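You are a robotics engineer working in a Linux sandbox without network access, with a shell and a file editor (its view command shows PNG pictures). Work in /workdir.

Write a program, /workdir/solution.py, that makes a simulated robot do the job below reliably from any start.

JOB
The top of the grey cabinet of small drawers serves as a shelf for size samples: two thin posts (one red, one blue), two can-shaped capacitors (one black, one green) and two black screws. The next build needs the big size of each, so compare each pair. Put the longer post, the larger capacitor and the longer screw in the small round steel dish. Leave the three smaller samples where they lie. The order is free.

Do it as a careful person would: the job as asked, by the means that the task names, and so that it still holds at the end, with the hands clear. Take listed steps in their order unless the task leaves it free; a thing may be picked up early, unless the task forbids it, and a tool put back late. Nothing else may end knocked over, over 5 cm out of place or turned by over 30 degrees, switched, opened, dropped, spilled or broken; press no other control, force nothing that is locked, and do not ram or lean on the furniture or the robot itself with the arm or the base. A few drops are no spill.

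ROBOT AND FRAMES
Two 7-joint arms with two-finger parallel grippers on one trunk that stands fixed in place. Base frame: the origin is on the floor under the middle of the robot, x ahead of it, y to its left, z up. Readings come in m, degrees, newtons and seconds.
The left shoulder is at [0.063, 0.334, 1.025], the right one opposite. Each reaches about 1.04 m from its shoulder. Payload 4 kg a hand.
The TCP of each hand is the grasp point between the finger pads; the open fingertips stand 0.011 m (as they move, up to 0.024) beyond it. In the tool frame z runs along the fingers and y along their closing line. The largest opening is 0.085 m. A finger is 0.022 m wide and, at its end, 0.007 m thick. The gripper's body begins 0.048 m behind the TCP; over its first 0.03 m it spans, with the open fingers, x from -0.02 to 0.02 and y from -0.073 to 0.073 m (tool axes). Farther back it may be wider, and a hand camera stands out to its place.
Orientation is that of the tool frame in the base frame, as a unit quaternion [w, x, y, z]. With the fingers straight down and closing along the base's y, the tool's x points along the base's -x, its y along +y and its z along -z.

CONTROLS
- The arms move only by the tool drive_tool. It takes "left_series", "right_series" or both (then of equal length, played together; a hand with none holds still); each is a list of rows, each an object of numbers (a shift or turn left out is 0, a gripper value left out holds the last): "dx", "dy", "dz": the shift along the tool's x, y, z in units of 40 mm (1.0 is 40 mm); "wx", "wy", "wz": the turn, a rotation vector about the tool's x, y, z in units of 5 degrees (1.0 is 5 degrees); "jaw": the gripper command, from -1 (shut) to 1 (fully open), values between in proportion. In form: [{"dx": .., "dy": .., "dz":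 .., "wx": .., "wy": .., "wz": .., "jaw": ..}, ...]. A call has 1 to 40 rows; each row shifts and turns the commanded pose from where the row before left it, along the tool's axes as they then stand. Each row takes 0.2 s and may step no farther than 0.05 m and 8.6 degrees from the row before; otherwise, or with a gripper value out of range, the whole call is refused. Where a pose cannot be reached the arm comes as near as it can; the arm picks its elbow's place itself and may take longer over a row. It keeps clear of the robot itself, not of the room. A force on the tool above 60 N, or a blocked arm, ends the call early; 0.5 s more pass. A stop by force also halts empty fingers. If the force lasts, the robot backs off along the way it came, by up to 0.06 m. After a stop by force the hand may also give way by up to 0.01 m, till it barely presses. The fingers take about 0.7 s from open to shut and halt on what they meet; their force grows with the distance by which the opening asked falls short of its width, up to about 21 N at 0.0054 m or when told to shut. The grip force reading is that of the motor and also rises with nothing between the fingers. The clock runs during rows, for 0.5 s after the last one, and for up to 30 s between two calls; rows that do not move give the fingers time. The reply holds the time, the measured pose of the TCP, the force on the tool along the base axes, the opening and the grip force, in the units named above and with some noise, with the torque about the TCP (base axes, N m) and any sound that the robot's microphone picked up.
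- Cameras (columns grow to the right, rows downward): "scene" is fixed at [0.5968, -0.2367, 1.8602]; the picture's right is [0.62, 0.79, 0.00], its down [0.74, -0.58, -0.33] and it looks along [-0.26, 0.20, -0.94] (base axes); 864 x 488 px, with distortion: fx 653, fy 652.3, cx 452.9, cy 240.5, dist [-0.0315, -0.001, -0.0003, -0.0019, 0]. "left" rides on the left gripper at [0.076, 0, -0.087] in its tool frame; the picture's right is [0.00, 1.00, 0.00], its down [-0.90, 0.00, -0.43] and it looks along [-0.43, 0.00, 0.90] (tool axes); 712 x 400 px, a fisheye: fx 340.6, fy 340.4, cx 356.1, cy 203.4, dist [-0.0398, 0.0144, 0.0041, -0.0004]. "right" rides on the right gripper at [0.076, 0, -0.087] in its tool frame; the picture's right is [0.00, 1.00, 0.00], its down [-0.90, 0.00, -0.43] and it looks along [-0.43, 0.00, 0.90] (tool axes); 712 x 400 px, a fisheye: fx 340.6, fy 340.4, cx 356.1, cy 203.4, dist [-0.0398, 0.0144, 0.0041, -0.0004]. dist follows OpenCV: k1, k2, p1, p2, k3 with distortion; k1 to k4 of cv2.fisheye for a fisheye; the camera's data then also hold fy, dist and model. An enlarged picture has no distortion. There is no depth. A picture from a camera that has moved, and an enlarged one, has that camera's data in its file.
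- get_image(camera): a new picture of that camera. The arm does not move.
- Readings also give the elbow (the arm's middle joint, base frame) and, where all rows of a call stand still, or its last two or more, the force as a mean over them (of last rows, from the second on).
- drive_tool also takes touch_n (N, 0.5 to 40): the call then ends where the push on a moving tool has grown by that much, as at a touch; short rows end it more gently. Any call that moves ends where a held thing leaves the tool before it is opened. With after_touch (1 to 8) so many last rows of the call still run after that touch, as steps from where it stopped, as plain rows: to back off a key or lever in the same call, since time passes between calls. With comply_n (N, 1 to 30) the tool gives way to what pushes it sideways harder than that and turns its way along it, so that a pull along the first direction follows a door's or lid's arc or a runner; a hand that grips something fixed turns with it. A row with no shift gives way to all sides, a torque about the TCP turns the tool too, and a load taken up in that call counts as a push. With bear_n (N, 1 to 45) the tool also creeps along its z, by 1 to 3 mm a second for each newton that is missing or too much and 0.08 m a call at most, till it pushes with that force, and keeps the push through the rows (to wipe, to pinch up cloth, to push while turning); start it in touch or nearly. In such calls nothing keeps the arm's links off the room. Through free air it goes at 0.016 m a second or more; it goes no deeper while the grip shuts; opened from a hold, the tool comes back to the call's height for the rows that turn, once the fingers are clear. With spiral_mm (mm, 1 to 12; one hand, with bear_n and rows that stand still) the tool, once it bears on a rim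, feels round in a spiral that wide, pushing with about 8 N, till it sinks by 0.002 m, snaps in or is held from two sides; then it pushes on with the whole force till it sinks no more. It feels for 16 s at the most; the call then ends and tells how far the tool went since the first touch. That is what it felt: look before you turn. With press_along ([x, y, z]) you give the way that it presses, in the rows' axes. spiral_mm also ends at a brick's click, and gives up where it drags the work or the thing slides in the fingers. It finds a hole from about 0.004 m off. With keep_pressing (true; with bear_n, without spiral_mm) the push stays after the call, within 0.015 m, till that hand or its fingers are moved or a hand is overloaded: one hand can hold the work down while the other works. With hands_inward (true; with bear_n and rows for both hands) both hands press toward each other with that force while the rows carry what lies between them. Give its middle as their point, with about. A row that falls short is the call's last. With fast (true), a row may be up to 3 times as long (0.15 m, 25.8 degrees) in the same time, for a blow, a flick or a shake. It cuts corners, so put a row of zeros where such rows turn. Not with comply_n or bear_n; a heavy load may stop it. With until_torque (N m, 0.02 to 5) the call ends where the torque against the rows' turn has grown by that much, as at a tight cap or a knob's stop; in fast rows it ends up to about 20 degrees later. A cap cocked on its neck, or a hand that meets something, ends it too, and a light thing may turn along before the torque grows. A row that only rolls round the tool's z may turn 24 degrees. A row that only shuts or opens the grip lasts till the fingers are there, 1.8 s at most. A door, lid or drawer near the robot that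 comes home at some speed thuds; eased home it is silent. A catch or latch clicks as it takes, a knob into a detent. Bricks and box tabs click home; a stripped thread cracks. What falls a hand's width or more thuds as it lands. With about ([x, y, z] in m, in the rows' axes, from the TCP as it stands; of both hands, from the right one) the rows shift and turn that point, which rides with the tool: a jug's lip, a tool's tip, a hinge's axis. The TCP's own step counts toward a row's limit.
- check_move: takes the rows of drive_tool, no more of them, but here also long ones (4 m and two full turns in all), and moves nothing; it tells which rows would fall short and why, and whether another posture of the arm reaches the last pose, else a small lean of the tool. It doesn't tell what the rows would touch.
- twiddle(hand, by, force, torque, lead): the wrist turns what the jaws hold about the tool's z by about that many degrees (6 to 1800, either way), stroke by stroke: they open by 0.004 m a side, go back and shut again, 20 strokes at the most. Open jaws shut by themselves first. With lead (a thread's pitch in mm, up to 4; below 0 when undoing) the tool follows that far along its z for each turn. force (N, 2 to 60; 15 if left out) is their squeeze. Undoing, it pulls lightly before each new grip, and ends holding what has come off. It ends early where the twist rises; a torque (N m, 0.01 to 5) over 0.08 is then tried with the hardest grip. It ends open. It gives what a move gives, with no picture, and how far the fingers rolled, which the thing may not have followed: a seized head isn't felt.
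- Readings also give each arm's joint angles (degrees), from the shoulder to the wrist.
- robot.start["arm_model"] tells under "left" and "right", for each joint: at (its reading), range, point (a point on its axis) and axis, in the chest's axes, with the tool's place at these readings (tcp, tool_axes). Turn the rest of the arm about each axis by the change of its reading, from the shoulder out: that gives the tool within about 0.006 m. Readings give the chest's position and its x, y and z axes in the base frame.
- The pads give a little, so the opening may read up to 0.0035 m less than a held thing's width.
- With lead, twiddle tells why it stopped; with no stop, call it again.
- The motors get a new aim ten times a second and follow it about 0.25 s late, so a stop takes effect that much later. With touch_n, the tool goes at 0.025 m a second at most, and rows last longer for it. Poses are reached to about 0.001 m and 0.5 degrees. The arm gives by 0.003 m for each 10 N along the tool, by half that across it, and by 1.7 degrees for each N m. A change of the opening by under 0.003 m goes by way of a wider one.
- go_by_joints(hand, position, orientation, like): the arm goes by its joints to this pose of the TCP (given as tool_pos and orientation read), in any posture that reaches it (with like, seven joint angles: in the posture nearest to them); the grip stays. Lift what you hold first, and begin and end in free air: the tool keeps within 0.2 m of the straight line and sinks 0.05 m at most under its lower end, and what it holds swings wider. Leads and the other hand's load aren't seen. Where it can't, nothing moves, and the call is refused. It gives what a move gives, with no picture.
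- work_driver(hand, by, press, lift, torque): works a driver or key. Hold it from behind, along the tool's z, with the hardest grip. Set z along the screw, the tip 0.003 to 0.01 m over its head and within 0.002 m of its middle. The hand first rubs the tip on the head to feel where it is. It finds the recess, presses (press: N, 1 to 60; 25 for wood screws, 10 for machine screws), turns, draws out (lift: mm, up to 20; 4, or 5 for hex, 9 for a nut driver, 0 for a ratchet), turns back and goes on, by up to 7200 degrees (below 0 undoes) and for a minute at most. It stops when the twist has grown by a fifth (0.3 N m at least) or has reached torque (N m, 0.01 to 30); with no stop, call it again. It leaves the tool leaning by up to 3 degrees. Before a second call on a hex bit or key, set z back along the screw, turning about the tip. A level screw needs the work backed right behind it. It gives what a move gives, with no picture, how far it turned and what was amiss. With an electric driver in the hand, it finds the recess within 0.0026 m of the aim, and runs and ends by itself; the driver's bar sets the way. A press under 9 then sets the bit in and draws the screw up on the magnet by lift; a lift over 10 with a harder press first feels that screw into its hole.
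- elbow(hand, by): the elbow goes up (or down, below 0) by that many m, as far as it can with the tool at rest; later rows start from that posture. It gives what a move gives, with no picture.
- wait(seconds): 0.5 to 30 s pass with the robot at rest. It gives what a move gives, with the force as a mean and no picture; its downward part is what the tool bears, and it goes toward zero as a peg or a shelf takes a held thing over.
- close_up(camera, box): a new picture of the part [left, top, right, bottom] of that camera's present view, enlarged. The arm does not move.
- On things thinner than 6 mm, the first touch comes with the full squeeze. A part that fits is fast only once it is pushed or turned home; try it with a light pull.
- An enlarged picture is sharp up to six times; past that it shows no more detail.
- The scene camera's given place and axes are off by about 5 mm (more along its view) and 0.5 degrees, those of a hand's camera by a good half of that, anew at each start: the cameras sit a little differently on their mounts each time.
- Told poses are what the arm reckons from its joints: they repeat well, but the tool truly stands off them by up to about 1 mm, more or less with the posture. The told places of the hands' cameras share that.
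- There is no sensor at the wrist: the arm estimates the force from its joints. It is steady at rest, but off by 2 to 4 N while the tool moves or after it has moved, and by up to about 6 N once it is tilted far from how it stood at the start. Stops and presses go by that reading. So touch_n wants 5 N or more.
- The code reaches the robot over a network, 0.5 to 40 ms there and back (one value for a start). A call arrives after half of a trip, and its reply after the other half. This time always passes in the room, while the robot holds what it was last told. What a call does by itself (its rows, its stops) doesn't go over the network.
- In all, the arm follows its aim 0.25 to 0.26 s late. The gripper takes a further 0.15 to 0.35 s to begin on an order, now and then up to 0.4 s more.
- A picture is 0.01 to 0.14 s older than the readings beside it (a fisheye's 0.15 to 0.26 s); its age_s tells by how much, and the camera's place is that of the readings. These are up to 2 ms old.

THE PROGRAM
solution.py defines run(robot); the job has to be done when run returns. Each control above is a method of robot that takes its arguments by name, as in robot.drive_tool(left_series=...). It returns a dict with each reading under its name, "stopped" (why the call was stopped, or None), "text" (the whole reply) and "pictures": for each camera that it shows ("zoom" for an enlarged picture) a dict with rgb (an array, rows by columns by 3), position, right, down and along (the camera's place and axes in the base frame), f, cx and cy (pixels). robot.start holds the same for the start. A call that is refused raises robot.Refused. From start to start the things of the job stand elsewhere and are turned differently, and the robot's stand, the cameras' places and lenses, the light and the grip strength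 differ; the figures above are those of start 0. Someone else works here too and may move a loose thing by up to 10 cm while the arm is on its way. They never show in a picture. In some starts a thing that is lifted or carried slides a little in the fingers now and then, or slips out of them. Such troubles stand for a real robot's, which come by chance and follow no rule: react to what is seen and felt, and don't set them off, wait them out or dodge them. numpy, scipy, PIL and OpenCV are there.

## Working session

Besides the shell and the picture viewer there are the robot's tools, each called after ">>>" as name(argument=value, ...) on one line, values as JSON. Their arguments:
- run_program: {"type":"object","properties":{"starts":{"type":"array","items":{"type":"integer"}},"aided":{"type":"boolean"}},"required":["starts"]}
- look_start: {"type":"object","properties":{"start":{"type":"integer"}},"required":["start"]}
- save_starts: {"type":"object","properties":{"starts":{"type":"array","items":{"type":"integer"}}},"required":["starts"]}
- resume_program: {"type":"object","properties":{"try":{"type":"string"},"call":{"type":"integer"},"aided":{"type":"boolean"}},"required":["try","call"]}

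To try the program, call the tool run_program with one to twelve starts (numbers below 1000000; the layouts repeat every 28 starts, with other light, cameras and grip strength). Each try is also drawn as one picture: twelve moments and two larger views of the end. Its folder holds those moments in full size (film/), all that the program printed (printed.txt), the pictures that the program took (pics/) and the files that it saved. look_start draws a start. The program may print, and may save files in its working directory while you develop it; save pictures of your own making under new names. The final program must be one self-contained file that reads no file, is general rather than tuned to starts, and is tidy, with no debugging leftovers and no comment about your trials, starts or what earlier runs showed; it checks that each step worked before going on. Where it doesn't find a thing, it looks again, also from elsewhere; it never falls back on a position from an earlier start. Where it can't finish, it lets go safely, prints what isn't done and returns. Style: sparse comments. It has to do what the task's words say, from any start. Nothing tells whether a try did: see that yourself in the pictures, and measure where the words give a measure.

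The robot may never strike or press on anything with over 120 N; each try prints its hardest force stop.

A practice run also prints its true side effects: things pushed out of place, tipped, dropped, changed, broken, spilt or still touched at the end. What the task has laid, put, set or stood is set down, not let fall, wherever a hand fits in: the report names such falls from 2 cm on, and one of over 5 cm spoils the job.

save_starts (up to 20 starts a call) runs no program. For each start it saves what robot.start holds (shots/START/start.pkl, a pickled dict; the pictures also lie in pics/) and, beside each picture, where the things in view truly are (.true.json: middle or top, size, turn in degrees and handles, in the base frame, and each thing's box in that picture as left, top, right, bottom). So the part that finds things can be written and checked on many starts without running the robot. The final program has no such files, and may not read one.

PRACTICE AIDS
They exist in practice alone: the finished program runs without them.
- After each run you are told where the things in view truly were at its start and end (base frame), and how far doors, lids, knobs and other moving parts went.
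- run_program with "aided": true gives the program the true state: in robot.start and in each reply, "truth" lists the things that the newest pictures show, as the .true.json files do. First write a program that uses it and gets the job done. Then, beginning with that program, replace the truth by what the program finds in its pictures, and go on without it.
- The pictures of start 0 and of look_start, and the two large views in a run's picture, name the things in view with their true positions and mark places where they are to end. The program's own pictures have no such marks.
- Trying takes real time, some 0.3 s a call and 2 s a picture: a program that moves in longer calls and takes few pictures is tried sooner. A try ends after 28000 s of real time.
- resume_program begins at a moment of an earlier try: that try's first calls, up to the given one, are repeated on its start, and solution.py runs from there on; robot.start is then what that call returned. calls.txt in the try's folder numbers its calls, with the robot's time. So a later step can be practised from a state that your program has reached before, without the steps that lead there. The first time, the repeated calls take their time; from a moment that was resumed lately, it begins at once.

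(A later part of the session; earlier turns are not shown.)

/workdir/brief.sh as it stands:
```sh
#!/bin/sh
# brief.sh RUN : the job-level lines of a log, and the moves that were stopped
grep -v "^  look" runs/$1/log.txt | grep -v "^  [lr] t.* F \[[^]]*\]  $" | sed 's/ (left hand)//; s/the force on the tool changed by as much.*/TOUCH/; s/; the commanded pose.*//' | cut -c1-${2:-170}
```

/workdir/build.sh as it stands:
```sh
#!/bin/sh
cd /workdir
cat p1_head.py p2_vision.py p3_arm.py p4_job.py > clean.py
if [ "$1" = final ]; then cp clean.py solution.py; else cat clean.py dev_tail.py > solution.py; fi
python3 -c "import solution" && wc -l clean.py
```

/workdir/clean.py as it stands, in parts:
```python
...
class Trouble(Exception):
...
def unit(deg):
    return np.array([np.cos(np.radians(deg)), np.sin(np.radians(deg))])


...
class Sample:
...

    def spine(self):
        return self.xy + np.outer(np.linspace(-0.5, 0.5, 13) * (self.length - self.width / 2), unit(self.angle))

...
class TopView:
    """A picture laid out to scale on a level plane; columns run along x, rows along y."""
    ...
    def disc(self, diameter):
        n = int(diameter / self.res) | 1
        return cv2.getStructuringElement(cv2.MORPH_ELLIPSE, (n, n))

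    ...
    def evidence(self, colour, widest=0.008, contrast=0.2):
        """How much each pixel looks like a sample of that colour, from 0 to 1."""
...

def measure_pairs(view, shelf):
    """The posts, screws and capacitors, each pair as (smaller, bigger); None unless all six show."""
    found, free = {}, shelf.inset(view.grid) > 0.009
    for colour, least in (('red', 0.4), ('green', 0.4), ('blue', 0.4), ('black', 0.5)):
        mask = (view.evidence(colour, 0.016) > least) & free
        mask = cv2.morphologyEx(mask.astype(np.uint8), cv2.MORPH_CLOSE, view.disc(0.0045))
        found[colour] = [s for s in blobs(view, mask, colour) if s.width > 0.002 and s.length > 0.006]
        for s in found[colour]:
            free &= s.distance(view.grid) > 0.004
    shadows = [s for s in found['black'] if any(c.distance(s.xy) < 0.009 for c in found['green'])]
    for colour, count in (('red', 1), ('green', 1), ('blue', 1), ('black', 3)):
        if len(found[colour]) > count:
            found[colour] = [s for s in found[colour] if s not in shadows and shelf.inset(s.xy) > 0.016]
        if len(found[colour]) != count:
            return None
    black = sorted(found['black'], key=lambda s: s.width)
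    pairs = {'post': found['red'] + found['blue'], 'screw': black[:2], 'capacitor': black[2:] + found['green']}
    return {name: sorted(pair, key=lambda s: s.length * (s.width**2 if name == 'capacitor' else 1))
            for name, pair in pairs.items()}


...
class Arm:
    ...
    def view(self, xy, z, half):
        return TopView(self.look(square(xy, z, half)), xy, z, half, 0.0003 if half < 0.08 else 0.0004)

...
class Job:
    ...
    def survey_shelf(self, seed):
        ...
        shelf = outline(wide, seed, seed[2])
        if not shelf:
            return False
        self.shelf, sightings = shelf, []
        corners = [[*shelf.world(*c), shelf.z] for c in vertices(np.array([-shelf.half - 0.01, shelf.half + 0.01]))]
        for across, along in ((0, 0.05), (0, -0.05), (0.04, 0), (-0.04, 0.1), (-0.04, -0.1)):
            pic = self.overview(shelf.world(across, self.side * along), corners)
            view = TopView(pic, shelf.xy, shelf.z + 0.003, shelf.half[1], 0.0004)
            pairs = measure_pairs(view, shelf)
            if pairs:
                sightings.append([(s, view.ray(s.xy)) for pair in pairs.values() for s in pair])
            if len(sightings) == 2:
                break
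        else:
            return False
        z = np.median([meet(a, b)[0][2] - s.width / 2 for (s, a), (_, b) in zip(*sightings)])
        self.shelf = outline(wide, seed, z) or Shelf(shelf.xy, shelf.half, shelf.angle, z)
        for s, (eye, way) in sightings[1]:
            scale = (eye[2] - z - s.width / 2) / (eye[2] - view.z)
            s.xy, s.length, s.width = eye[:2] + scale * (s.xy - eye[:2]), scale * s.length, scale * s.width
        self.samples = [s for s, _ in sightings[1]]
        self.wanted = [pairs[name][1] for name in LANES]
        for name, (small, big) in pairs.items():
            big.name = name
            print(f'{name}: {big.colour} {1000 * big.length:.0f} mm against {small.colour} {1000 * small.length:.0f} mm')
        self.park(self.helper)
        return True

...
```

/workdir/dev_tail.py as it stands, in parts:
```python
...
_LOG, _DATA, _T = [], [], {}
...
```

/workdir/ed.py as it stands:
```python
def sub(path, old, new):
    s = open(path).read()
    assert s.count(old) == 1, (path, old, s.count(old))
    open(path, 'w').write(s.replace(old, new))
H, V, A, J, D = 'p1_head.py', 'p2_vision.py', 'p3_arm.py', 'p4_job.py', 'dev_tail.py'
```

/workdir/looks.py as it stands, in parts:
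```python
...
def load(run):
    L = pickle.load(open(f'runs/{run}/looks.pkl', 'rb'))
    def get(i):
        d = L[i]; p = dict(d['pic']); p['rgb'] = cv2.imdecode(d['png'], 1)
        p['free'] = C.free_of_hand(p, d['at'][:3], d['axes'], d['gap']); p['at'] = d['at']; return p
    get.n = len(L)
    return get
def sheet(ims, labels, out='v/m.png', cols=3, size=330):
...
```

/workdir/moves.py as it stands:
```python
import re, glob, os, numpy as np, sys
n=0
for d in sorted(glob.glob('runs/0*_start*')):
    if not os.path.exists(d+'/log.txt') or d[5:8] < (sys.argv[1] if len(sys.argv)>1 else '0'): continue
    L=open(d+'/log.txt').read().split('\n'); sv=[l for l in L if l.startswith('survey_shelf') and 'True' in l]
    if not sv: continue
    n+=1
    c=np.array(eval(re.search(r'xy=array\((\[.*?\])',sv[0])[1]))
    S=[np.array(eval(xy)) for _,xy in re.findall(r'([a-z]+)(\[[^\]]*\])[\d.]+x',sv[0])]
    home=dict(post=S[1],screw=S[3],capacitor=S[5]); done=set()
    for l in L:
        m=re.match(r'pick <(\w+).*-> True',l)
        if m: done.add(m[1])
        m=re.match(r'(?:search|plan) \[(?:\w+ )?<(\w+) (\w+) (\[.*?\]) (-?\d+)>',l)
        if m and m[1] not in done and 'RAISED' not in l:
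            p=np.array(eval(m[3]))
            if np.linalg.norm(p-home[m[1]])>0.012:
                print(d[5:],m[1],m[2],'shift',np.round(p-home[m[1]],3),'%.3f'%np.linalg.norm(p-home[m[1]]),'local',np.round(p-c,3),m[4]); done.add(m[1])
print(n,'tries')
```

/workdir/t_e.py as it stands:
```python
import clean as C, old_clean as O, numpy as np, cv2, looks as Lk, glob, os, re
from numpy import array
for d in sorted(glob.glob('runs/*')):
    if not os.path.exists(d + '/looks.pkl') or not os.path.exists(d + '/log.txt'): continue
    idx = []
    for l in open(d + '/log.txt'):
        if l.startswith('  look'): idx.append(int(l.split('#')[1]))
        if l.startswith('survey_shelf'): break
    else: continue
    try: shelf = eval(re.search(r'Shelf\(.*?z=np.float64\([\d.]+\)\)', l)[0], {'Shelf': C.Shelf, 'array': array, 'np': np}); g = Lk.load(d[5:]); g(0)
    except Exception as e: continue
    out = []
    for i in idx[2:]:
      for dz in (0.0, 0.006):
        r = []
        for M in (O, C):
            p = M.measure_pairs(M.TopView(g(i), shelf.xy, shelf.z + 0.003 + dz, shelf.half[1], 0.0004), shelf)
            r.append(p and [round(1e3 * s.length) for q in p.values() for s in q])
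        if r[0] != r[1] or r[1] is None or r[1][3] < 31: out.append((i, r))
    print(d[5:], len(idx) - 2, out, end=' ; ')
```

>>> run_program(starts=[42,43,44,45,46,47,48,49])

```text
start 42: the program ran to its end; ended at 136 s after 85 calls; force stops 0; side effects: none; picture: runs/021_start42/film.png
truly, at the start (base frame, m): long standoff middle [0.491, 0.022, 1.053], turned -90.0 degrees; steel parts dish middle [0.465, 0.211, 0.759], turned -36.0 degrees; large capacitor middle [0.492, -0.071, 1.056], turned -90.0 degrees; long screw middle [0.491, -0.174, 1.053], turned -90.0 degrees; ferrite ring middle [0.46, -0.134, 0.983], turned -84.0 degrees; small capacitor middle [0.551, -0.127, 1.054], turned -90.0 degrees; plug cover middle [0.46, -0.24, 0.985], turned -100.0 degrees; FERRITES drawer middle [0.514, -0.148, 0.999], slid to 0.0 (shut 0.0, open 0.125); SKIDS drawer middle [0.514, 0.046, 0.999], slid to 0.0 (shut 0.0, open 0.125); PLUG CAPS drawer middle [0.514, -0.245, 0.999], slid to 0.0 (shut 0.0, open 0.125); short standoff middle [0.551, -0.03, 1.053], turned -90.0 degrees; SPACERS drawer middle [0.514, -0.051, 0.999], slid to 0.0 (shut 0.0, open 0.125); WASHERS drawer middle [0.514, -0.148, 0.926], slid to 0.0 (shut 0.0, open 0.125); CAPS 470 drawer middle [0.514, 0.046, 0.926], slid to 0.0 (shut 0.0, open 0.125); GROMMETS drawer middle [0.514, -0.245, 0.926], slid to 0.0 (shut 0.0, open 0.125); CAPS 1000 drawer middle [0.514, -0.051, 0.926], slid to 0.0 (shut 0.0, open 0.125)
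truly, at the end (base frame, m): long standoff middle [0.453, 0.209, 0.757], turned -90.0 degrees; steel parts dish middle [0.465, 0.211, 0.759], turned -36.0 degrees; large capacitor middle [0.464, 0.21, 0.76], turned -90.0 degrees; long screw middle [0.477, 0.21, 0.757], turned -90.0 degrees; plug cover middle [0.46, -0.24, 0.985], turned -100.0 degrees; PLUG CAPS drawer middle [0.514, -0.246, 0.999], slid to 0.0 (shut 0.0, open 0.125); short screw middle [0.551, -0.223, 1.053], turned -90.0 degrees; GROMMETS drawer middle [0.514, -0.246, 0.926], slid to 0.0 (shut 0.0, open 0.125); FERRITES drawer middle [0.514, -0.149, 0.999], slid to 0.0 (shut 0.0, open 0.125); ferrite ring middle [0.46, -0.134, 0.983], turned -84.0 degrees; small capacitor middle [0.551, -0.127, 1.054], turned -90.0 degrees; POSTS 35 drawer middle [0.514, -0.246, 0.853], slid to 0.0 (shut 0.0, open 0.125)
truly, parts that move: FERRITES drawer slides from 0 (shut) to 125 (open) mm: 0 at the start, 0 to 0 on the way, 0 at the end; SKIDS drawer slides from 0 (shut) to 125 (open) mm: 0 at the start, 0 to 0 on the way, 0 at the end; PLUG CAPS drawer slides from 0 (shut) to 125 (open) mm: 0 at the start, 0 to 0 on the way, 0 at the end; SPACERS drawer slides from 0 (shut) to 125 (open) mm: 0 at the start, 0 to 0 on the way, 0 at the end; WASHERS drawer slides from 0 (shut) to 125 (open) mm: 0 at the start, 0 to 0 on the way, 0 at the end; CAPS 470 drawer slides from 0 (shut) to 125 (open) mm: 0 at the start, 0 to 0 on the way, 0 at the end; GROMMETS drawer slides from 0 (shut) to 125 (open) mm: 0 at the start, 0 to 0 on the way, 0 at the end; CAPS 1000 drawer slides from 0 (shut) to 125 (open) mm: 0 at the start, 0 to 0 on the way, 0 at the end
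post: blue 37 mm against red 21 mm
screw: black 33 mm against black 11 mm
capacitor: green 22 mm against black 14 mm
all three are in the dish

start 43: the program ran to its end; ended at 158 s after 94 calls; force stops 0; side effects: none; picture: runs/021_start43/film.png
truly, at the start (base frame, m): long standoff middle [0.541, -0.028, 1.053], turned -90.0 degrees; steel parts dish middle [0.473, 0.339, 0.759], turned -158.0 degrees; large capacitor middle [0.542, -0.121, 1.056], turned -90.0 degrees; long screw middle [0.541, -0.224, 1.053], turned -90.0 degrees; ferrite ring middle [0.51, -0.184, 0.983], turned -84.0 degrees; small capacitor middle [0.601, -0.177, 1.054], turned -90.0 degrees; short standoff middle [0.601, -0.08, 1.053], turned -90.0 degrees; SPACERS drawer middle [0.564, -0.102, 0.999], slid to 0.0 (shut 0.0, open 0.125); FERRITES drawer middle [0.564, -0.199, 0.999], slid to 0.0 (shut 0.0, open 0.125); plug cover middle [0.51, -0.29, 0.985], turned -100.0 degrees; SKIDS drawer middle [0.564, -0.005, 0.999], slid to 0.0 (shut 0.0, open 0.125); PLUG CAPS drawer middle [0.564, -0.296, 0.999], slid to 0.0 (shut 0.0, open 0.125); CAPS 1000 drawer middle [0.564, -0.102, 0.926], slid to 0.0 (shut 0.0, open 0.125); WASHERS drawer middle [0.564, -0.199, 0.926], slid to 0.0 (shut 0.0, open 0.125); small parts cabinet middle [0.57, -0.15, 0.9], turned -90.0 degrees; CAPS 470 drawer middle [0.564, -0.005, 0.926], slid to 0.0 (shut 0.0, open 0.125)
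truly, at the end (base frame, m): long standoff middle [0.463, 0.338, 0.757], turned -90.0 degrees; steel parts dish middle [0.473, 0.339, 0.759], turned -158.0 degrees; large capacitor middle [0.474, 0.341, 0.76], turned -89.0 degrees; long screw middle [0.486, 0.338, 0.757], turned -89.0 degrees; plug cover middle [0.51, -0.29, 0.985], turned -100.0 degrees; PLUG CAPS drawer middle [0.564, -0.296, 0.999], slid to 0.0 (shut 0.0, open 0.125); GROMMETS drawer middle [0.564, -0.296, 0.926], slid to 0.0 (shut 0.0, open 0.125); ferrite ring middle [0.51, -0.184, 0.983], turned -84.0 degrees; FERRITES drawer middle [0.564, -0.199, 0.999], slid to 0.0 (shut 0.0, open 0.125); small capacitor middle [0.601, -0.177, 1.054], turned -90.0 degrees; POSTS 35 drawer middle [0.564, -0.296, 0.853], slid to 0.0 (shut 0.0, open 0.125); WASHERS drawer middle [0.564, -0.199, 0.926], slid to 0.0 (shut 0.0, open 0.125)
truly, parts that move: SPACERS drawer slides from 0 (shut) to 125 (open) mm: 0 at the start, 0 to 0 on the way, 0 at the end; FERRITES drawer slides from 0 (shut) to 125 (open) mm: 0 at the start, 0 to 0 on the way, 0 at the end; SKIDS drawer slides from 0 (shut) to 125 (open) mm: 0 at the start, 0 to 0 on the way, 0 at the end; PLUG CAPS drawer slides from 0 (shut) to 125 (open) mm: 0 at the start, 0 to 0 on the way, 0 at the end; CAPS 1000 drawer slides from 0 (shut) to 125 (open) mm: 0 at the start, 0 to 0 on the way, 0 at the end; WASHERS drawer slides from 0 (shut) to 125 (open) mm: 0 at the start, 0 to 0 on the way, 0 at the end; CAPS 470 drawer slides from 0 (shut) to 125 (open) mm: 0 at the start, 0 to 0 on the way, 0 at the end; GROMMETS drawer slides from 0 (shut) to 125 (open) mm: 0 at the start, 0 to 0 on the way, 0 at the end
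post: blue 37 mm against red 21 mm
screw: black 33 mm against black 11 mm
capacitor: green 22 mm against black 13 mm
all three are in the dish

start 44: the program ran to its end; ended at 164 s after 103 calls; force stops 0; side effects: none; picture: runs/021_start44/film.png
truly, at the start (base frame, m): long standoff middle [0.541, -0.028, 1.053], turned -90.0 degrees; steel parts dish middle [0.606, 0.217, 0.759], turned -154.0 degrees; large capacitor middle [0.542, -0.121, 1.056], turned -90.0 degrees; long screw middle [0.541, -0.224, 1.053], turned -90.0 degrees; ferrite ring middle [0.51, -0.184, 0.983], turned -84.0 degrees; plug cover middle [0.51, -0.29, 0.985], turned -100.0 degrees; landing skid middle [0.536, 0.013, 0.984], turned -86.0 degrees; small capacitor middle [0.601, -0.177, 1.054], turned -90.0 degrees; FERRITES drawer middle [0.564, -0.198, 0.999], slid to 0.0 (shut 0.0, open 0.125); SKIDS drawer middle [0.564, -0.004, 0.999], slid to 0.0 (shut 0.0, open 0.125); plug cover middle [0.536, -0.288, 0.985], turned -80.0 degrees; PLUG CAPS drawer middle [0.564, -0.295, 0.999], slid to 0.0 (shut 0.0, open 0.125); SPACERS drawer middle [0.564, -0.101, 0.999], slid to 0.0 (shut 0.0, open 0.125); short standoff middle [0.601, -0.08, 1.053], turned -90.0 degrees; WASHERS drawer middle [0.564, -0.198, 0.926], slid to 0.0 (shut 0.0, open 0.125); CAPS 470 drawer middle [0.564, -0.004, 0.926], slid to 0.0 (shut 0.0, open 0.125)
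truly, at the end (base frame, m): long standoff middle [0.596, 0.217, 0.757], turned -90.0 degrees; steel parts dish middle [0.606, 0.217, 0.759], turned -154.0 degrees; large capacitor middle [0.606, 0.217, 0.76], turned -90.0 degrees; long screw middle [0.619, 0.218, 0.757], turned -88.0 degrees; plug cover middle [0.51, -0.29, 0.985], turned -100.0 degrees; PLUG CAPS drawer middle [0.564, -0.296, 0.999], slid to 0.0 (shut 0.0, open 0.125); GROMMETS drawer middle [0.564, -0.296, 0.926], slid to 0.0 (shut 0.0, open 0.125); ferrite ring middle [0.51, -0.184, 0.983], turned -84.0 degrees; FERRITES drawer middle [0.564, -0.199, 0.999], slid to 0.0 (shut 0.0, open 0.125); small capacitor middle [0.601, -0.177, 1.054], turned -90.0 degrees; POSTS 35 drawer middle [0.564, -0.296, 0.853], slid to 0.0 (shut 0.0, open 0.125); WASHERS drawer middle [0.564, -0.199, 0.926], slid to 0.0 (shut 0.0, open 0.125)
truly, parts that move: FERRITES drawer slides from 0 (shut) to 125 (open) mm: 0 at the start, 0 to 0 on the way, 0 at the end; SKIDS drawer slides from 0 (shut) to 125 (open) mm: 0 at the start, 0 to 0 on the way, 0 at the end; PLUG CAPS drawer slides from 0 (shut) to 125 (open) mm: 0 at the start, 0 to 0 on the way, 0 at the end; SPACERS drawer slides from 0 (shut) to 125 (open) mm: 0 at the start, 0 to 0 on the way, 0 at the end; WASHERS drawer slides from 0 (shut) to 125 (open) mm: 0 at the start, 0 to 0 on the way, 0 at the end; CAPS 470 drawer slides from 0 (shut) to 125 (open) mm: 0 at the start, 0 to 0 on the way, 0 at the end; GROMMETS drawer slides from 0 (shut) to 125 (open) mm: 0 at the start, 0 to 0 on the way, 0 at the end; CAPS 1000 drawer slides from 0 (shut) to 125 (open) mm: 0 at the start, 0 to 0 on the way, 0 at the end
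post: blue 38 mm against red 21 mm
screw: black 33 mm against black 11 mm
capacitor: green 22 mm against black 15 mm
the screw left the fingers
all three are in the dish

start 45: the program ran to its end; ended at 144 s after 85 calls; force stops 0; side effects: none; picture: runs/021_start45/film.png
truly, at the start (base frame, m): long standoff middle [0.541, 0.022, 1.053], turned -90.0 degrees; steel parts dish middle [0.461, 0.371, 0.759], turned 72.0 degrees; large capacitor middle [0.542, -0.071, 1.056], turned -90.0 degrees; long screw middle [0.541, -0.174, 1.053], turned -90.0 degrees; ferrite ring middle [0.51, -0.134, 0.983], turned -84.0 degrees; small capacitor middle [0.601, -0.127, 1.054], turned -90.0 degrees; FERRITES drawer middle [0.564, -0.149, 0.999], slid to 0.0 (shut 0.0, open 0.125); short standoff middle [0.601, -0.03, 1.053], turned -90.0 degrees; SPACERS drawer middle [0.564, -0.052, 0.999], slid to 0.0 (shut 0.0, open 0.125); plug cover middle [0.51, -0.24, 0.985], turned -100.0 degrees; plug cover middle [0.536, -0.238, 0.985], turned -80.0 degrees; PLUG CAPS drawer middle [0.564, -0.246, 0.999], slid to 0.0 (shut 0.0, open 0.125); SKIDS drawer middle [0.564, 0.045, 0.999], slid to 0.0 (shut 0.0, open 0.125); landing skid middle [0.536, 0.063, 0.984], turned -86.0 degrees; WASHERS drawer middle [0.564, -0.149, 0.926], slid to 0.0 (shut 0.0, open 0.125); CAPS 1000 drawer middle [0.564, -0.052, 0.926], slid to 0.0 (shut 0.0, open 0.125)
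truly, at the end (base frame, m): long standoff middle [0.45, 0.369, 0.757], turned -90.0 degrees; steel parts dish middle [0.461, 0.371, 0.759], turned 72.0 degrees; large capacitor middle [0.461, 0.373, 0.76], turned -90.0 degrees; long screw middle [0.474, 0.37, 0.757], turned -89.0 degrees; plug cover middle [0.51, -0.24, 0.985], turned -100.0 degrees; PLUG CAPS drawer middle [0.564, -0.246, 0.999], slid to 0.0 (shut 0.0, open 0.125); GROMMETS drawer middle [0.564, -0.246, 0.926], slid to 0.0 (shut 0.0, open 0.125); ferrite ring middle [0.51, -0.134, 0.983], turned -84.0 degrees; FERRITES drawer middle [0.564, -0.149, 0.999], slid to 0.0 (shut 0.0, open 0.125)
truly, parts that move: FERRITES drawer slides from 0 (shut) to 125 (open) mm: 0 at the start, 0 to 0 on the way, 0 at the end; SPACERS drawer slides from 0 (shut) to 125 (open) mm: 0 at the start, 0 to 0 on the way, 0 at the end; PLUG CAPS drawer slides from 0 (shut) to 125 (open) mm: 0 at the start, 0 to 0 on the way, 0 at the end; SKIDS drawer slides from 0 (shut) to 125 (open) mm: 0 at the start, 0 to 0 on the way, 0 at the end; WASHERS drawer slides from 0 (shut) to 125 (open) mm: 0 at the start, 0 to 0 on the way, 0 at the end; CAPS 1000 drawer slides from 0 (shut) to 125 (open) mm: 0 at the start, 0 to 0 on the way, 0 at the end; GROMMETS drawer slides from 0 (shut) to 125 (open) mm: 0 at the start, 0 to 0 on the way, 0 at the end; radio power switch turns from -18 (shut) to 18 (open) degrees: -18 at the start, -18 to -18 on the way, -18 at the end
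post: blue 37 mm against red 22 mm
screw: black 32 mm against black 11 mm
capacitor: green 23 mm against black 14 mm
all three are in the dish

start 46: the program ran to its end; ended at 182 s after 112 calls; force stops 0; side effects: none; picture: runs/021_start46/film.png
truly, at the start (base frame, m): long standoff middle [0.541, 0.022, 1.053], turned -90.0 degrees; steel parts dish middle [0.528, 0.285, 0.759], turned 103.0 degrees; large capacitor middle [0.542, -0.071, 1.056], turned -90.0 degrees; long screw middle [0.541, -0.174, 1.053], turned -90.0 degrees; ferrite ring middle [0.51, -0.134, 0.983], turned -84.0 degrees; landing skid middle [0.51, 0.054, 0.984], turned -91.0 degrees; small capacitor middle [0.601, -0.127, 1.054], turned -90.0 degrees; landing skid middle [0.536, 0.063, 0.984], turned -86.0 degrees; plug cover middle [0.51, -0.24, 0.985], turned -100.0 degrees; FERRITES drawer middle [0.564, -0.149, 0.999], slid to 0.0 (shut 0.0, open 0.125); short screw middle [0.601, -0.223, 1.053], turned -90.0 degrees; SKIDS drawer middle [0.564, 0.045, 0.999], slid to 0.0 (shut 0.0, open 0.125); SPACERS drawer middle [0.564, -0.052, 0.999], slid to 0.0 (shut 0.0, open 0.125); short standoff middle [0.601, -0.03, 1.053], turned -90.0 degrees; plug cover middle [0.536, -0.238, 0.985], turned -80.0 degrees; PLUG CAPS drawer middle [0.564, -0.246, 0.999], slid to 0.0 (shut 0.0, open 0.125)
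truly, at the end (base frame, m): long standoff middle [0.517, 0.284, 0.757], turned -91.0 degrees; steel parts dish middle [0.528, 0.285, 0.759], turned 103.0 degrees; large capacitor middle [0.528, 0.283, 0.76], turned -91.0 degrees; long screw middle [0.54, 0.284, 0.757], turned -91.0 degrees; plug cover middle [0.51, -0.24, 0.985], turned -100.0 degrees; PLUG CAPS drawer middle [0.564, -0.246, 0.999], slid to 0.0 (shut 0.0, open 0.125); short screw middle [0.601, -0.223, 1.053], turned -90.0 degrees; GROMMETS drawer middle [0.564, -0.246, 0.926], slid to 0.0 (shut 0.0, open 0.125); ferrite ring middle [0.51, -0.134, 0.983], turned -84.0 degrees; FERRITES drawer middle [0.564, -0.149, 0.999], slid to 0.0 (shut 0.0, open 0.125)
truly, parts that move: FERRITES drawer slides from 0 (shut) to 125 (open) mm: 0 at the start, 0 to 0 on the way, 0 at the end; SKIDS drawer slides from 0 (shut) to 125 (open) mm: 0 at the start, 0 to 0 on the way, 0 at the end; SPACERS drawer slides from 0 (shut) to 125 (open) mm: 0 at the start, 0 to 0 on the way, 0 at the end; PLUG CAPS drawer slides from 0 (shut) to 125 (open) mm: 0 at the start, 0 to 0 on the way, 0 at the end; CAPS 1000 drawer slides from 0 (shut) to 125 (open) mm: 0 at the start, 0 to 0 on the way, 0 at the end; CAPS 470 drawer slides from 0 (shut) to 125 (open) mm: 0 at the start, 0 to 0 on the way, 0 at the end; WASHERS drawer slides from 0 (shut) to 125 (open) mm: 0 at the start, 0 to 0 on the way, 0 at the end; GROMMETS drawer slides from 0 (shut) to 125 (open) mm: 0 at the start, 0 to 0 on the way, 0 at the end
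post: blue 37 mm against red 21 mm
screw: black 32 mm against black 11 mm
capacitor: green 22 mm against black 18 mm
the screw left the fingers
the screw left the fingers
all three are in the dish

start 47: the program ran to its end; ended at 162 s after 96 calls; force stops 0; side effects: none; picture: runs/021_start47/film.png
truly, at the start (base frame, m): long standoff middle [0.541, 0.022, 1.053], turned -90.0 degrees; steel parts dish middle [0.507, 0.337, 0.759], turned -163.0 degrees; large capacitor middle [0.542, -0.071, 1.056], turned -90.0 degrees; long screw middle [0.541, -0.174, 1.053], turned -90.0 degrees; ferrite ring middle [0.51, -0.134, 0.983], turned -84.0 degrees; small capacitor middle [0.601, -0.127, 1.054], turned -90.0 degrees; short standoff middle [0.601, -0.03, 1.053], turned -90.0 degrees; SPACERS drawer middle [0.564, -0.052, 0.999], slid to 0.0 (shut 0.0, open 0.125); FERRITES drawer middle [0.564, -0.149, 0.999], slid to 0.0 (shut 0.0, open 0.125); plug cover middle [0.51, -0.24, 0.985], turned -100.0 degrees; short screw middle [0.601, -0.223, 1.053], turned -90.0 degrees; landing skid middle [0.51, 0.054, 0.984], turned -91.0 degrees; SKIDS drawer middle [0.564, 0.045, 0.999], slid to 0.0 (shut 0.0, open 0.125); PLUG CAPS drawer middle [0.564, -0.246, 0.999], slid to 0.0 (shut 0.0, open 0.125); landing skid middle [0.536, 0.063, 0.984], turned -86.0 degrees; CAPS 1000 drawer middle [0.564, -0.052, 0.926], slid to 0.0 (shut 0.0, open 0.125)
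truly, at the end (base frame, m): long standoff middle [0.493, 0.335, 0.757], turned -90.0 degrees; steel parts dish middle [0.506, 0.337, 0.759], turned -163.0 degrees; large capacitor middle [0.508, 0.337, 0.76], turned -90.0 degrees; long screw middle [0.52, 0.337, 0.757], turned -89.0 degrees; plug cover middle [0.51, -0.24, 0.985], turned -100.0 degrees; PLUG CAPS drawer middle [0.564, -0.246, 0.999], slid to 0.0 (shut 0.0, open 0.125); short screw middle [0.601, -0.223, 1.053], turned -90.0 degrees; GROMMETS drawer middle [0.564, -0.246, 0.926], slid to 0.0 (shut 0.0, open 0.125); ferrite ring middle [0.51, -0.134, 0.983], turned -84.0 degrees; FERRITES drawer middle [0.564, -0.149, 0.999], slid to 0.0 (shut 0.0, open 0.125)
truly, parts that move: SPACERS drawer slides from 0 (shut) to 125 (open) mm: 0 at the start, 0 to 0 on the way, 0 at the end; FERRITES drawer slides from 0 (shut) to 125 (open) mm: 0 at the start, 0 to 0 on the way, 0 at the end; SKIDS drawer slides from 0 (shut) to 125 (open) mm: 0 at the start, 0 to 0 on the way, 0 at the end; PLUG CAPS drawer slides from 0 (shut) to 125 (open) mm: 0 at the start, 0 to 0 on the way, 0 at the end; CAPS 1000 drawer slides from 0 (shut) to 125 (open) mm: 0 at the start, 0 to 0 on the way, 0 at the end; CAPS 470 drawer slides from 0 (shut) to 125 (open) mm: 0 at the start, 0 to 0 on the way, 0 at the end; WASHERS drawer slides from 0 (shut) to 125 (open) mm: 0 at the start, 0 to 0 on the way, 0 at the end; GROMMETS drawer slides from 0 (shut) to 125 (open) mm: 0 at the start, 0 to 0 on the way, 0 at the end
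post: blue 37 mm against red 21 mm
screw: black 32 mm against black 12 mm
capacitor: green 22 mm against black 15 mm
all three are in the dish

start 48: the program ran to its end; ended at 139 s after 85 calls; force stops 0; side effects: none; picture: runs/021_start48/film.png
truly, at the start (base frame, m): long standoff middle [0.491, -0.028, 1.053], turned -90.0 degrees; steel parts dish middle [0.459, 0.271, 0.759], turned 110.0 degrees; large capacitor middle [0.492, -0.121, 1.056], turned -90.0 degrees; long screw middle [0.491, -0.224, 1.053], turned -90.0 degrees; small capacitor middle [0.551, -0.177, 1.054], turned -90.0 degrees; ferrite ring middle [0.46, -0.184, 0.983], turned -84.0 degrees; short standoff middle [0.551, -0.08, 1.053], turned -90.0 degrees; SPACERS drawer middle [0.514, -0.102, 0.999], slid to 0.0 (shut 0.0, open 0.125); FERRITES drawer middle [0.514, -0.199, 0.999], slid to 0.0 (shut 0.0, open 0.125); SKIDS drawer middle [0.514, -0.005, 0.999], slid to 0.0 (shut 0.0, open 0.125); plug cover middle [0.46, -0.29, 0.985], turned -100.0 degrees; PLUG CAPS drawer middle [0.514, -0.296, 0.999], slid to 0.0 (shut 0.0, open 0.125); CAPS 1000 drawer middle [0.514, -0.102, 0.926], slid to 0.0 (shut 0.0, open 0.125); WASHERS drawer middle [0.514, -0.199, 0.926], slid to 0.0 (shut 0.0, open 0.125); CAPS 470 drawer middle [0.514, -0.005, 0.926], slid to 0.0 (shut 0.0, open 0.125); small parts cabinet middle [0.52, -0.15, 0.9], turned -90.0 degrees
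truly, at the end (base frame, m): long standoff middle [0.447, 0.268, 0.757], turned -90.0 degrees; steel parts dish middle [0.459, 0.271, 0.759], turned 110.0 degrees; large capacitor middle [0.459, 0.269, 0.76], turned -90.0 degrees; long screw middle [0.471, 0.269, 0.757], turned -90.0 degrees; plug cover middle [0.46, -0.29, 0.985], turned -100.0 degrees; PLUG CAPS drawer middle [0.514, -0.296, 0.999], slid to 0.0 (shut 0.0, open 0.125); short screw middle [0.551, -0.273, 1.053], turned -90.0 degrees; GROMMETS drawer middle [0.514, -0.296, 0.926], slid to 0.0 (shut 0.0, open 0.125); ferrite ring middle [0.46, -0.184, 0.983], turned -84.0 degrees; FERRITES drawer middle [0.514, -0.199, 0.999], slid to 0.0 (shut 0.0, open 0.125); small capacitor middle [0.551, -0.177, 1.054], turned -90.0 degrees; POSTS 35 drawer middle [0.514, -0.296, 0.853], slid to 0.0 (shut 0.0, open 0.125); WASHERS drawer middle [0.514, -0.199, 0.926], slid to 0.0 (shut 0.0, open 0.125)
truly, parts that move: SPACERS drawer slides from 0 (shut) to 125 (open) mm: 0 at the start, 0 to 0 on the way, 0 at the end; FERRITES drawer slides from 0 (shut) to 125 (open) mm: 0 at the start, 0 to 0 on the way, 0 at the end; SKIDS drawer slides from 0 (shut) to 125 (open) mm: 0 at the start, 0 to 0 on the way, 0 at the end; PLUG CAPS drawer slides from 0 (shut) to 125 (open) mm: 0 at the start, 0 to 0 on the way, 0 at the end; CAPS 1000 drawer slides from 0 (shut) to 125 (open) mm: 0 at the start, 0 to 0 on the way, 0 at the end; WASHERS drawer slides from 0 (shut) to 125 (open) mm: 0 at the start, 0 to 0 on the way, 0 at the end; CAPS 470 drawer slides from 0 (shut) to 125 (open) mm: 0 at the start, 0 to 0 on the way, 0 at the end; GROMMETS drawer slides from 0 (shut) to 125 (open) mm: 0 at the start, 0 to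 0 on the way, 0 at the end
post: blue 37 mm against red 21 mm
screw: black 32 mm against black 11 mm
capacitor: green 22 mm against black 14 mm
all three are in the dish

start 49: the program ran to its end; ended at 146 s after 85 calls; force stops 0; side effects: none; picture: runs/021_start49/film.png
truly, at the start (base frame, m): long standoff middle [0.541, -0.078, 1.053], turned -90.0 degrees; steel parts dish middle [0.573, 0.12, 0.759], turned -78.0 degrees; large capacitor middle [0.542, -0.171, 1.056], turned -90.0 degrees; long screw middle [0.541, -0.274, 1.053], turned -90.0 degrees; ferrite ring middle [0.51, -0.234, 0.983], turned -84.0 degrees; landing skid middle [0.51, -0.046, 0.984], turned -91.0 degrees; plug cover middle [0.51, -0.34, 0.985], turned -100.0 degrees; small capacitor middle [0.601, -0.227, 1.054], turned -90.0 degrees; FERRITES drawer middle [0.564, -0.249, 0.999], slid to 0.0 (shut 0.0, open 0.125); SPACERS drawer middle [0.564, -0.152, 0.999], slid to 0.0 (shut 0.0, open 0.125); short standoff middle [0.601, -0.13, 1.053], turned -90.0 degrees; plug cover middle [0.536, -0.338, 0.985], turned -80.0 degrees; SKIDS drawer middle [0.564, -0.055, 0.999], slid to 0.0 (shut 0.0, open 0.125); short screw middle [0.601, -0.323, 1.053], turned -90.0 degrees; PLUG CAPS drawer middle [0.564, -0.346, 0.999], slid to 0.0 (shut 0.0, open 0.125); large capacitor middle [0.534, -0.157, 0.913], turned -90.0 degrees
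truly, at the end (base frame, m): long standoff middle [0.562, 0.119, 0.757], turned -91.0 degrees; steel parts dish middle [0.574, 0.12, 0.759], turned -78.0 degrees; large capacitor middle [0.575, 0.122, 0.76], turned 90.0 degrees; long screw middle [0.588, 0.12, 0.757], turned -89.0 degrees; plug cover middle [0.51, -0.34, 0.985], turned -100.0 degrees; PLUG CAPS drawer middle [0.564, -0.346, 0.999], slid to 0.0 (shut 0.0, open 0.125); short screw middle [0.601, -0.323, 1.053], turned -90.0 degrees; ferrite ring middle [0.51, -0.234, 0.983], turned -84.0 degrees; GROMMETS drawer middle [0.564, -0.346, 0.926], slid to 0.0 (shut 0.0, open 0.125); FERRITES drawer middle [0.564, -0.249, 0.999], slid to 0.0 (shut 0.0, open 0.125); small capacitor middle [0.601, -0.227, 1.054], turned -90.0 degrees; WASHERS drawer middle [0.564, -0.249, 0.926], slid to 0.0 (shut 0.0, open 0.125); POSTS 35 drawer middle [0.564, -0.346, 0.853], slid to 0.0 (shut 0.0, open 0.125); SPACERS drawer middle [0.564, -0.152, 0.999], slid to 0.0 (shut 0.0, open 0.125)
truly, parts that move: FERRITES drawer slides from 0 (shut) to 125 (open) mm: 0 at the start, 0 to 0 on the way, 0 at the end; SPACERS drawer slides from 0 (shut) to 125 (open) mm: 0 at the start, 0 to 0 on the way, 0 at the end; SKIDS drawer slides from 0 (shut) to 125 (open) mm: 0 at the start, 0 to 0 on the way, 0 at the end; PLUG CAPS drawer slides from 0 (shut) to 125 (open) mm: 0 at the start, 0 to 0 on the way, 0 at the end; CAPS 1000 drawer slides from 0 (shut) to 125 (open) mm: 0 at the start, 0 to 0 on the way, 0 at the end; WASHERS drawer slides from 0 (shut) to 125 (open) mm: 0 at the start, 0 to 0 on the way, 0 at the end; GROMMETS drawer slides from 0 (shut) to 125 (open) mm: 0 at the start, 0 to 0 on the way, 0 at the end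; POSTS 35 drawer slides from 0 (shut) to 125 (open) mm: 0 at the start, 0 to 0 on the way, 0 at the end
post: blue 38 mm against red 21 mm
screw: black 33 mm against black 12 mm
capacitor: green 22 mm against black 15 mm
all three are in the dish
```

```bash
cd /workdir; cp clean.py good_021.py; python3 stats.py 021; python3 moves.py 2>/dev/null | tail -5; grep -h "^survey_shelf" runs/0[12]*/log.txt | grep -o "black\[[^]]*\][0-9.x]* green\[[^]]*\][0-9.x]*" | sed 's/\[[^]]*\]//g' | sort | tail -8; cat > t_c.py <<'EOF'
import clean as C, numpy as np, cv2, looks as Lk, bench as B
ims = []
for run, xy in (('021_start46', (0.601, -0.127)), ('021_start47', (0.601, -0.127))):
  g = Lk.load(run)
  for i in (2, 3):
    v = C.TopView(g(i), xy, 1.053, 0.025, 0.0004)
    ims += [v.rgb, v.evidence('black', 0.016)]
Lk.sheet(ims, [''] * 8, size=200, cols=4)
EOF
python3 t_c.py
```

```text
021_start42 l:pos@s | l:scr@s | l:cap@s | all three are in the dish
021_start43 l:pos@s miss l:pos@s | l:scr@s nodish nodish | l:cap@s | all three are in the dish
021_start44 l:pos@s miss l:pos@s | l:scr@s miss l:scr@s | l:cap@s | all three are in the dish
021_start45 l:pos@s | l:scr@s | l:cap@s | all three are in the dish
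021_start46 l:pos@s | l:scr@s LOST(0.57 0.01 1.08) search l:scr@s LOST(0.57 -0.11 1.08) miss l:scr@s | l:cap@s | all three are in the dish
021_start47 l:pos@s | l:scr@s miss search l:scr@s | l:cap@s | all three are in the dish
021_start48 l:pos@s | l:scr@s | l:cap@s | all three are in the dish
021_start49 l:pos@s | l:scr@s | l:cap@s | all three are in the dish
021_start44 post shelf shift [0.041 0.   ] 0.041 local [0.012 0.123] 90
021_start44 screw shelf shift [0.001 0.016] 0.016 local [-0.028 -0.057] 88
021_start47 screw shelf shift [0.013 0.058] 0.059 local [-0.016 -0.011] 86
021_start49 capacitor shelf shift [ 0.064 -0.025] 0.068 local [0.035 0.005] 6
37 tries
black0.0143x0.0073 green0.0223x0.0110
black0.0143x0.0074 green0.0216x0.0105
black0.0144x0.0071 green0.0225x0.0109
black0.0144x0.0073 green0.0221x0.0107
black0.0147x0.0072 green0.0223x0.0113
black0.0151x0.0072 green0.0224x0.0110
black0.0152x0.0074 green0.0221x0.0114
black0.0177x0.0069 green0.0223x0.0109
```

View /workdir/v/m.png

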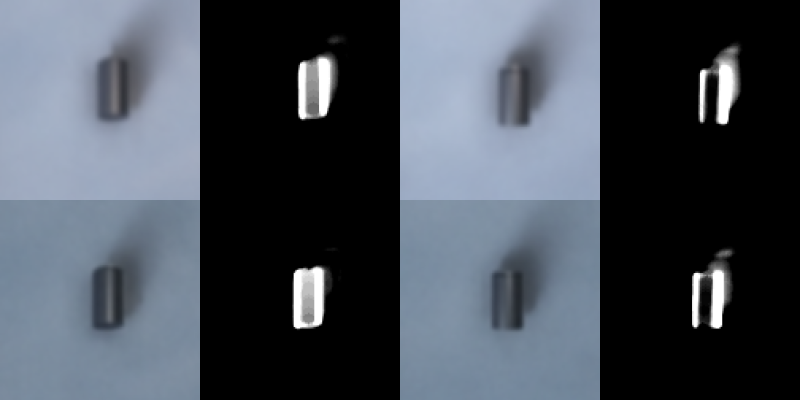

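```bash
cd /workdir; cat > e25.py <<'EOF'
from ed import *
sub(V, "cv2.MORPH_CLOSE, view.disc(0.0045))", "cv2.MORPH_CLOSE, view.disc(0.0065))")
sub(V, '''    pairs = {'post': found['red']''', '''    if black[2].width < 1.4 * black[1].width:
        return None
    pairs = {'post': found['red']''')
EOF
cp clean.py old_clean.py; python3 e25.py; ./build.sh; python3 t_e.py | tr ';' '\n' | grep -v "2 \[\] $" | cut -c1-230 | head -30; ./brief.sh 021_start43 160 | sed -n 3,12p; grep -B3 -A6 "see_dish False" runs/021_start43/log.txt | cut -c1-170 | head -30;  ./brief.sh 021_start44 190 | grep -A9 "plan.*screw" | head -12
```

```text
1185 clean.py
 006_start1 2 [(3, [[21, 37, 11, 32, 14, 22], [21, 37, 11, 32, 19, 22]]), (3, [[20, 37, 11, 32, 14, 21], [20, 37, 11, 32, 19, 21]])] 
 017_start37 2 [(3, [[21, 37, 12, 32, 14, 22], [21, 37, 12, 32, 15, 22]]), (3, [[20, 36, 11, 32, 14, 22], [20, 36, 11, 32, 15, 22]])] 
 018_start9 2 [(3, [[20, 38, 12, 32, 14, 22], [20, 38, 12, 32, 20, 22]]), (3, [[20, 36, 11, 31, 14, 22], [20, 36, 11, 31, 20, 22]])] 
 019_start17 2 [(3, [[21, 38, 11, 32, 14, 22], [21, 38, 11, 32, 20, 22]]), (3, [[21, 37, 11, 32, 14, 22], [21, 37, 11, 32, 19, 22]])] 
 019_start5 2 [(3, [[21, 38, 11, 32, 14, 22], [21, 38, 11, 32, 15, 22]]), (3, [[21, 37, 11, 32, 14, 22], [21, 37, 11, 32, 15, 22]])] 
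 020_start17 2 [(3, [[21, 38, 12, 32, 14, 22], [21, 38, 12, 32, 20, 22]]), (3, [[21, 37, 11, 32, 14, 22], [21, 37, 11, 32, 20, 22]])] 
 020_start5 2 [(3, [[21, 37, 11, 32, 14, 22], [21, 37, 11, 32, 19, 22]]), (3, [[21, 36, 11, 32, 14, 21], [21, 36, 11, 32, 18, 21]])] 
 021_start42 2 [(3, [[21, 37, 11, 32, 14, 22], [21, 37, 11, 32, 19, 22]]), (3, [[21, 36, 11, 32, 14, 21], [21, 36, 11, 32, 19, 21]])] 
 021_start49 2 [(3, [[21, 38, 12, 32, 15, 22], [21, 38, 12, 32, 20, 22]]), (3, [[20, 37, 11, 32, 15, 22], [20, 37, 11, 32, 20, 22]])] 
 
sight [left <post shelf [0.5407, -0.0301] -90> shelf [0.5406, -0.0278] 0.0700] -> view
plan [left <post shelf [0.5407, -0.0301] -90> arr] -> <grip [0.5407, -0.0381, 1.052, -89.8834, -0.0509, 24.9999] w0.0056 gap0.0256 room0.0040>
sight [left <post shelf [0.5407, -0.0301] -90> shelf [0.5407, -0.0301] 0.0400] -> None
pick <post shelf [0.5407, -0.0301] -90> -> False felt {}
sight [left <post shelf [0.6005, -0.0288] -90> shelf [0.5407, -0.0301] 0.0700] -> view
plan [left <post shelf [0.6005, -0.0288] -90> arr] -> <grip [0.6006, -0.0369, 1.052, -89.5604, -0.1918, 24.9993] w0.0056 gap0.0256 room0.0040>
sight [left <post shelf [0.6001, -0.0286] -90> shelf [0.6005, -0.0288] 0.0400] -> view
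  l t50.5 at [0.6, -0.037, 1.054, -89.502, -0.273, 25.32] err [0.3, -0.5, 24.0, 0.1, -0.1, 0.3] gap 0.026 F [1.2, 0.0, 2.1] stopped in row 11: TOUCH
sight [left <post shelf [0.6001, -0.0282] -90> shelf [0.6001, -0.0286] 0.0400] -> view
pick <post shelf [0.6001, -0.0282] -90> -> True felt {'shelf': 1.0505}
  l t99.6 at [0.567, 0.126, 0.8, -89.236, -0.48, 34.971] err [0.0, 0.6, 0.1, 0.3, -0.2, -0.0] gap 0.0029 F [0.7, 1.1, 1.9]  
  l t102.3 at [0.485, 0.328, 0.796, -89.745, -0.16, 34.819] err [0.2, -0.0, 1.4, -0.2, 0.1, -0.2] gap 0.0029 F [1.7, -0.1, 2.0]  
  look #19
see_dish False [0.4732, 0.3366]
  l t104.5 at [0.473, 0.402, 0.848, -89.419, -0.126, 24.828] err [0.0, 0.3, -0.0, 0.1, 0.1, -0.2] gap 0.0029 F [1.1, 0.2, 1.2]  
  look #20
see_dish True [0.4734, 0.3365]
find_dish [] -> None
  l t106.7 at [0.485, 0.328, 0.795, -89.66, -0.598, 35.228] err [0.0, -0.2, -0.4, -0.2, -0.3, 0.2] gap 0.0029 F [0.5, 0.8, 0.9]  
  look #21
see_dish False [0.4734, 0.3365]
  l t108.3 at [0.486, 0.328, 0.779, -89.405, -0.017, 35.051] err [0.2, -0.4, 0.8, 0.1, 0.3, 0.1] gap 0.0029 F [0.4, 0.9, 1.7]  
  l t111.3 at [0.486, 0.328, 0.76, -89.405, -0.016, 34.897] err [0.1, -0.4, 21.3, 0.1, 0.3, -0.1] gap 0.0029 F [0.2, 0.0, 2.4] stopped in row 12 (left hand): the force on
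  look #22
over_dish [] -> True
  l t112.5 at [0.485, 0.327, 0.761, -89.405, -0.017, 35.051] err [-0.2, -0.3, 0.1, 0.0, -0.0, 0.2] gap 0.0029 F [0.1, 0.6, 1.6]  
  l t113.7 at [0.485, 0.327, 0.761, -89.66, -0.267, 34.717] err  gap 0.008 F [0.6, 0.9, 1.3]  
plan [left <screw shelf [0.5408, -0.2246] 89> arr] -> <grip [0.5407, -0.2324, 1.0575, -90.8809, 0.5381, 34.9959] w0.0033 gap0.0233 room0.0040>
sight [left <screw shelf [0.5412, -0.2259] 88> shelf [0.5408, -0.2246] 0.0400] -> view
  l t85.8 at [0.541, -0.233, 1.057, -91.02, 0.477, 35.071] err [-0.1, 0.8, 21.6, -0.1, -0.1, 0.1] gap 0.0227 F [-0.2, 0.3, 1.3] stopped in row 8: TOUCH
sight [left <screw shelf [0.5409, -0.2259] 86> shelf [0.5412, -0.2259] 0.0400] -> view
pick <screw shelf [0.5409, -0.2259] 86> -> False felt {'shelf': 1.0515, 'dish': 0.755}
note_slip [left <screw shelf [0.5409, -0.2259] 86>] -> None
sight [left <screw shelf [0.5423, -0.2087] 88> shelf [0.5409, -0.2259] 0.0700] -> view
plan [left <screw shelf [0.5423, -0.2087] 88> arr] -> <grip [0.5421, -0.2167, 1.0558, -91.7164, 0.7488, 24.9888] w0.0033 gap0.0233 room0.0040>
sight [left <screw shelf [0.5426, -0.2092] 87> shelf [0.5423, -0.2087] 0.0400] -> view
  l t99.8 at [0.543, -0.217, 1.055, -91.661, 0.443, 24.919] err [0.3, 0.4, 21.3, 0.1, -0.3, -0.1] gap 0.0227 F [-0.7, 0.5, -0.5] stopped in row 9: TOUCH
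sight [left <screw shelf [0.5427, -0.2096] 85> shelf [0.5426, -0.2092] 0.0400] -> view
pick <screw shelf [0.5427, -0.2096] 85> -> True felt {'shelf': 1.0515, 'dish': 0.755}
```

```bash
cd /workdir; cat > e26.py <<'EOF'
from ed import *
sub(V, "def measure_pairs(view, shelf):", "def measure_pairs(view, shelf, bridge):")
sub(V, "cv2.MORPH_CLOSE, view.disc(0.0065))", "cv2.MORPH_CLOSE, view.disc(bridge))")
sub(J, "pairs = measure_pairs(view, shelf)", "pairs = measure_pairs(view, shelf, 0.0045) or measure_pairs(view, shelf, 0.0065)")
sub(J, "print(f'{name}: {big.colour} {1000 * big.length:.0f} mm against {small.colour} {1000 * small.length:.0f} mm')", "print(f'{name}: {big} against {small}')")
sub(H, '''    def spine(self):''', '''    def __str__(self):
        return f'{self.colour} {1000 * self.length:.0f} x {1000 * self.width:.0f} mm'

    def spine(self):''')
EOF
python3 e26.py; ./build.sh; cat > fault_tail.py <<'EOF'


# practice only: make the rarely used branches run
_once = set()
def _first(key):
    return key not in _once and not _once.add(key)
_ld, _ol, _pl, _pd, _sd = locate_dish, outline, Job.plan, Job.put_in_dish, Job.see_dish
def locate_dish(views): return None if _first('dish') else _ld(views)
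def outline(*a): return None if _first('outline') else _ol(*a)
def _plan(self, arm, sample, obstacles):
    return None if arm is self.main and sample.name == 'screw' and _first('plan') else _pl(self, arm, sample, obstacles)
def _put(self, sample, grip):
    if sample.name != 'capacitor' and _first(sample.name):
        d = 0.09 * unit(np.random.default_rng().uniform(0, 180)); _LOG.append(f'SHIFT {d}')
        for thing in [self.dish] + [s for s in self.samples if s.place == 'dish']: thing.xy = thing.xy + d
    return _pd(self, sample, grip)
def _see(self, *a):
    if self.load and self.main.gap > 0.008 and _first('hold'): raise Trouble('test trouble')
    return _sd(self, *a)
Job.plan, Job.put_in_dish, Job.see_dish = _plan, _put, _see
EOF
cat clean.py dev_tail.py fault_tail.py > solution.py; python3 -c "import solution"
```

```text
1188 clean.py
```

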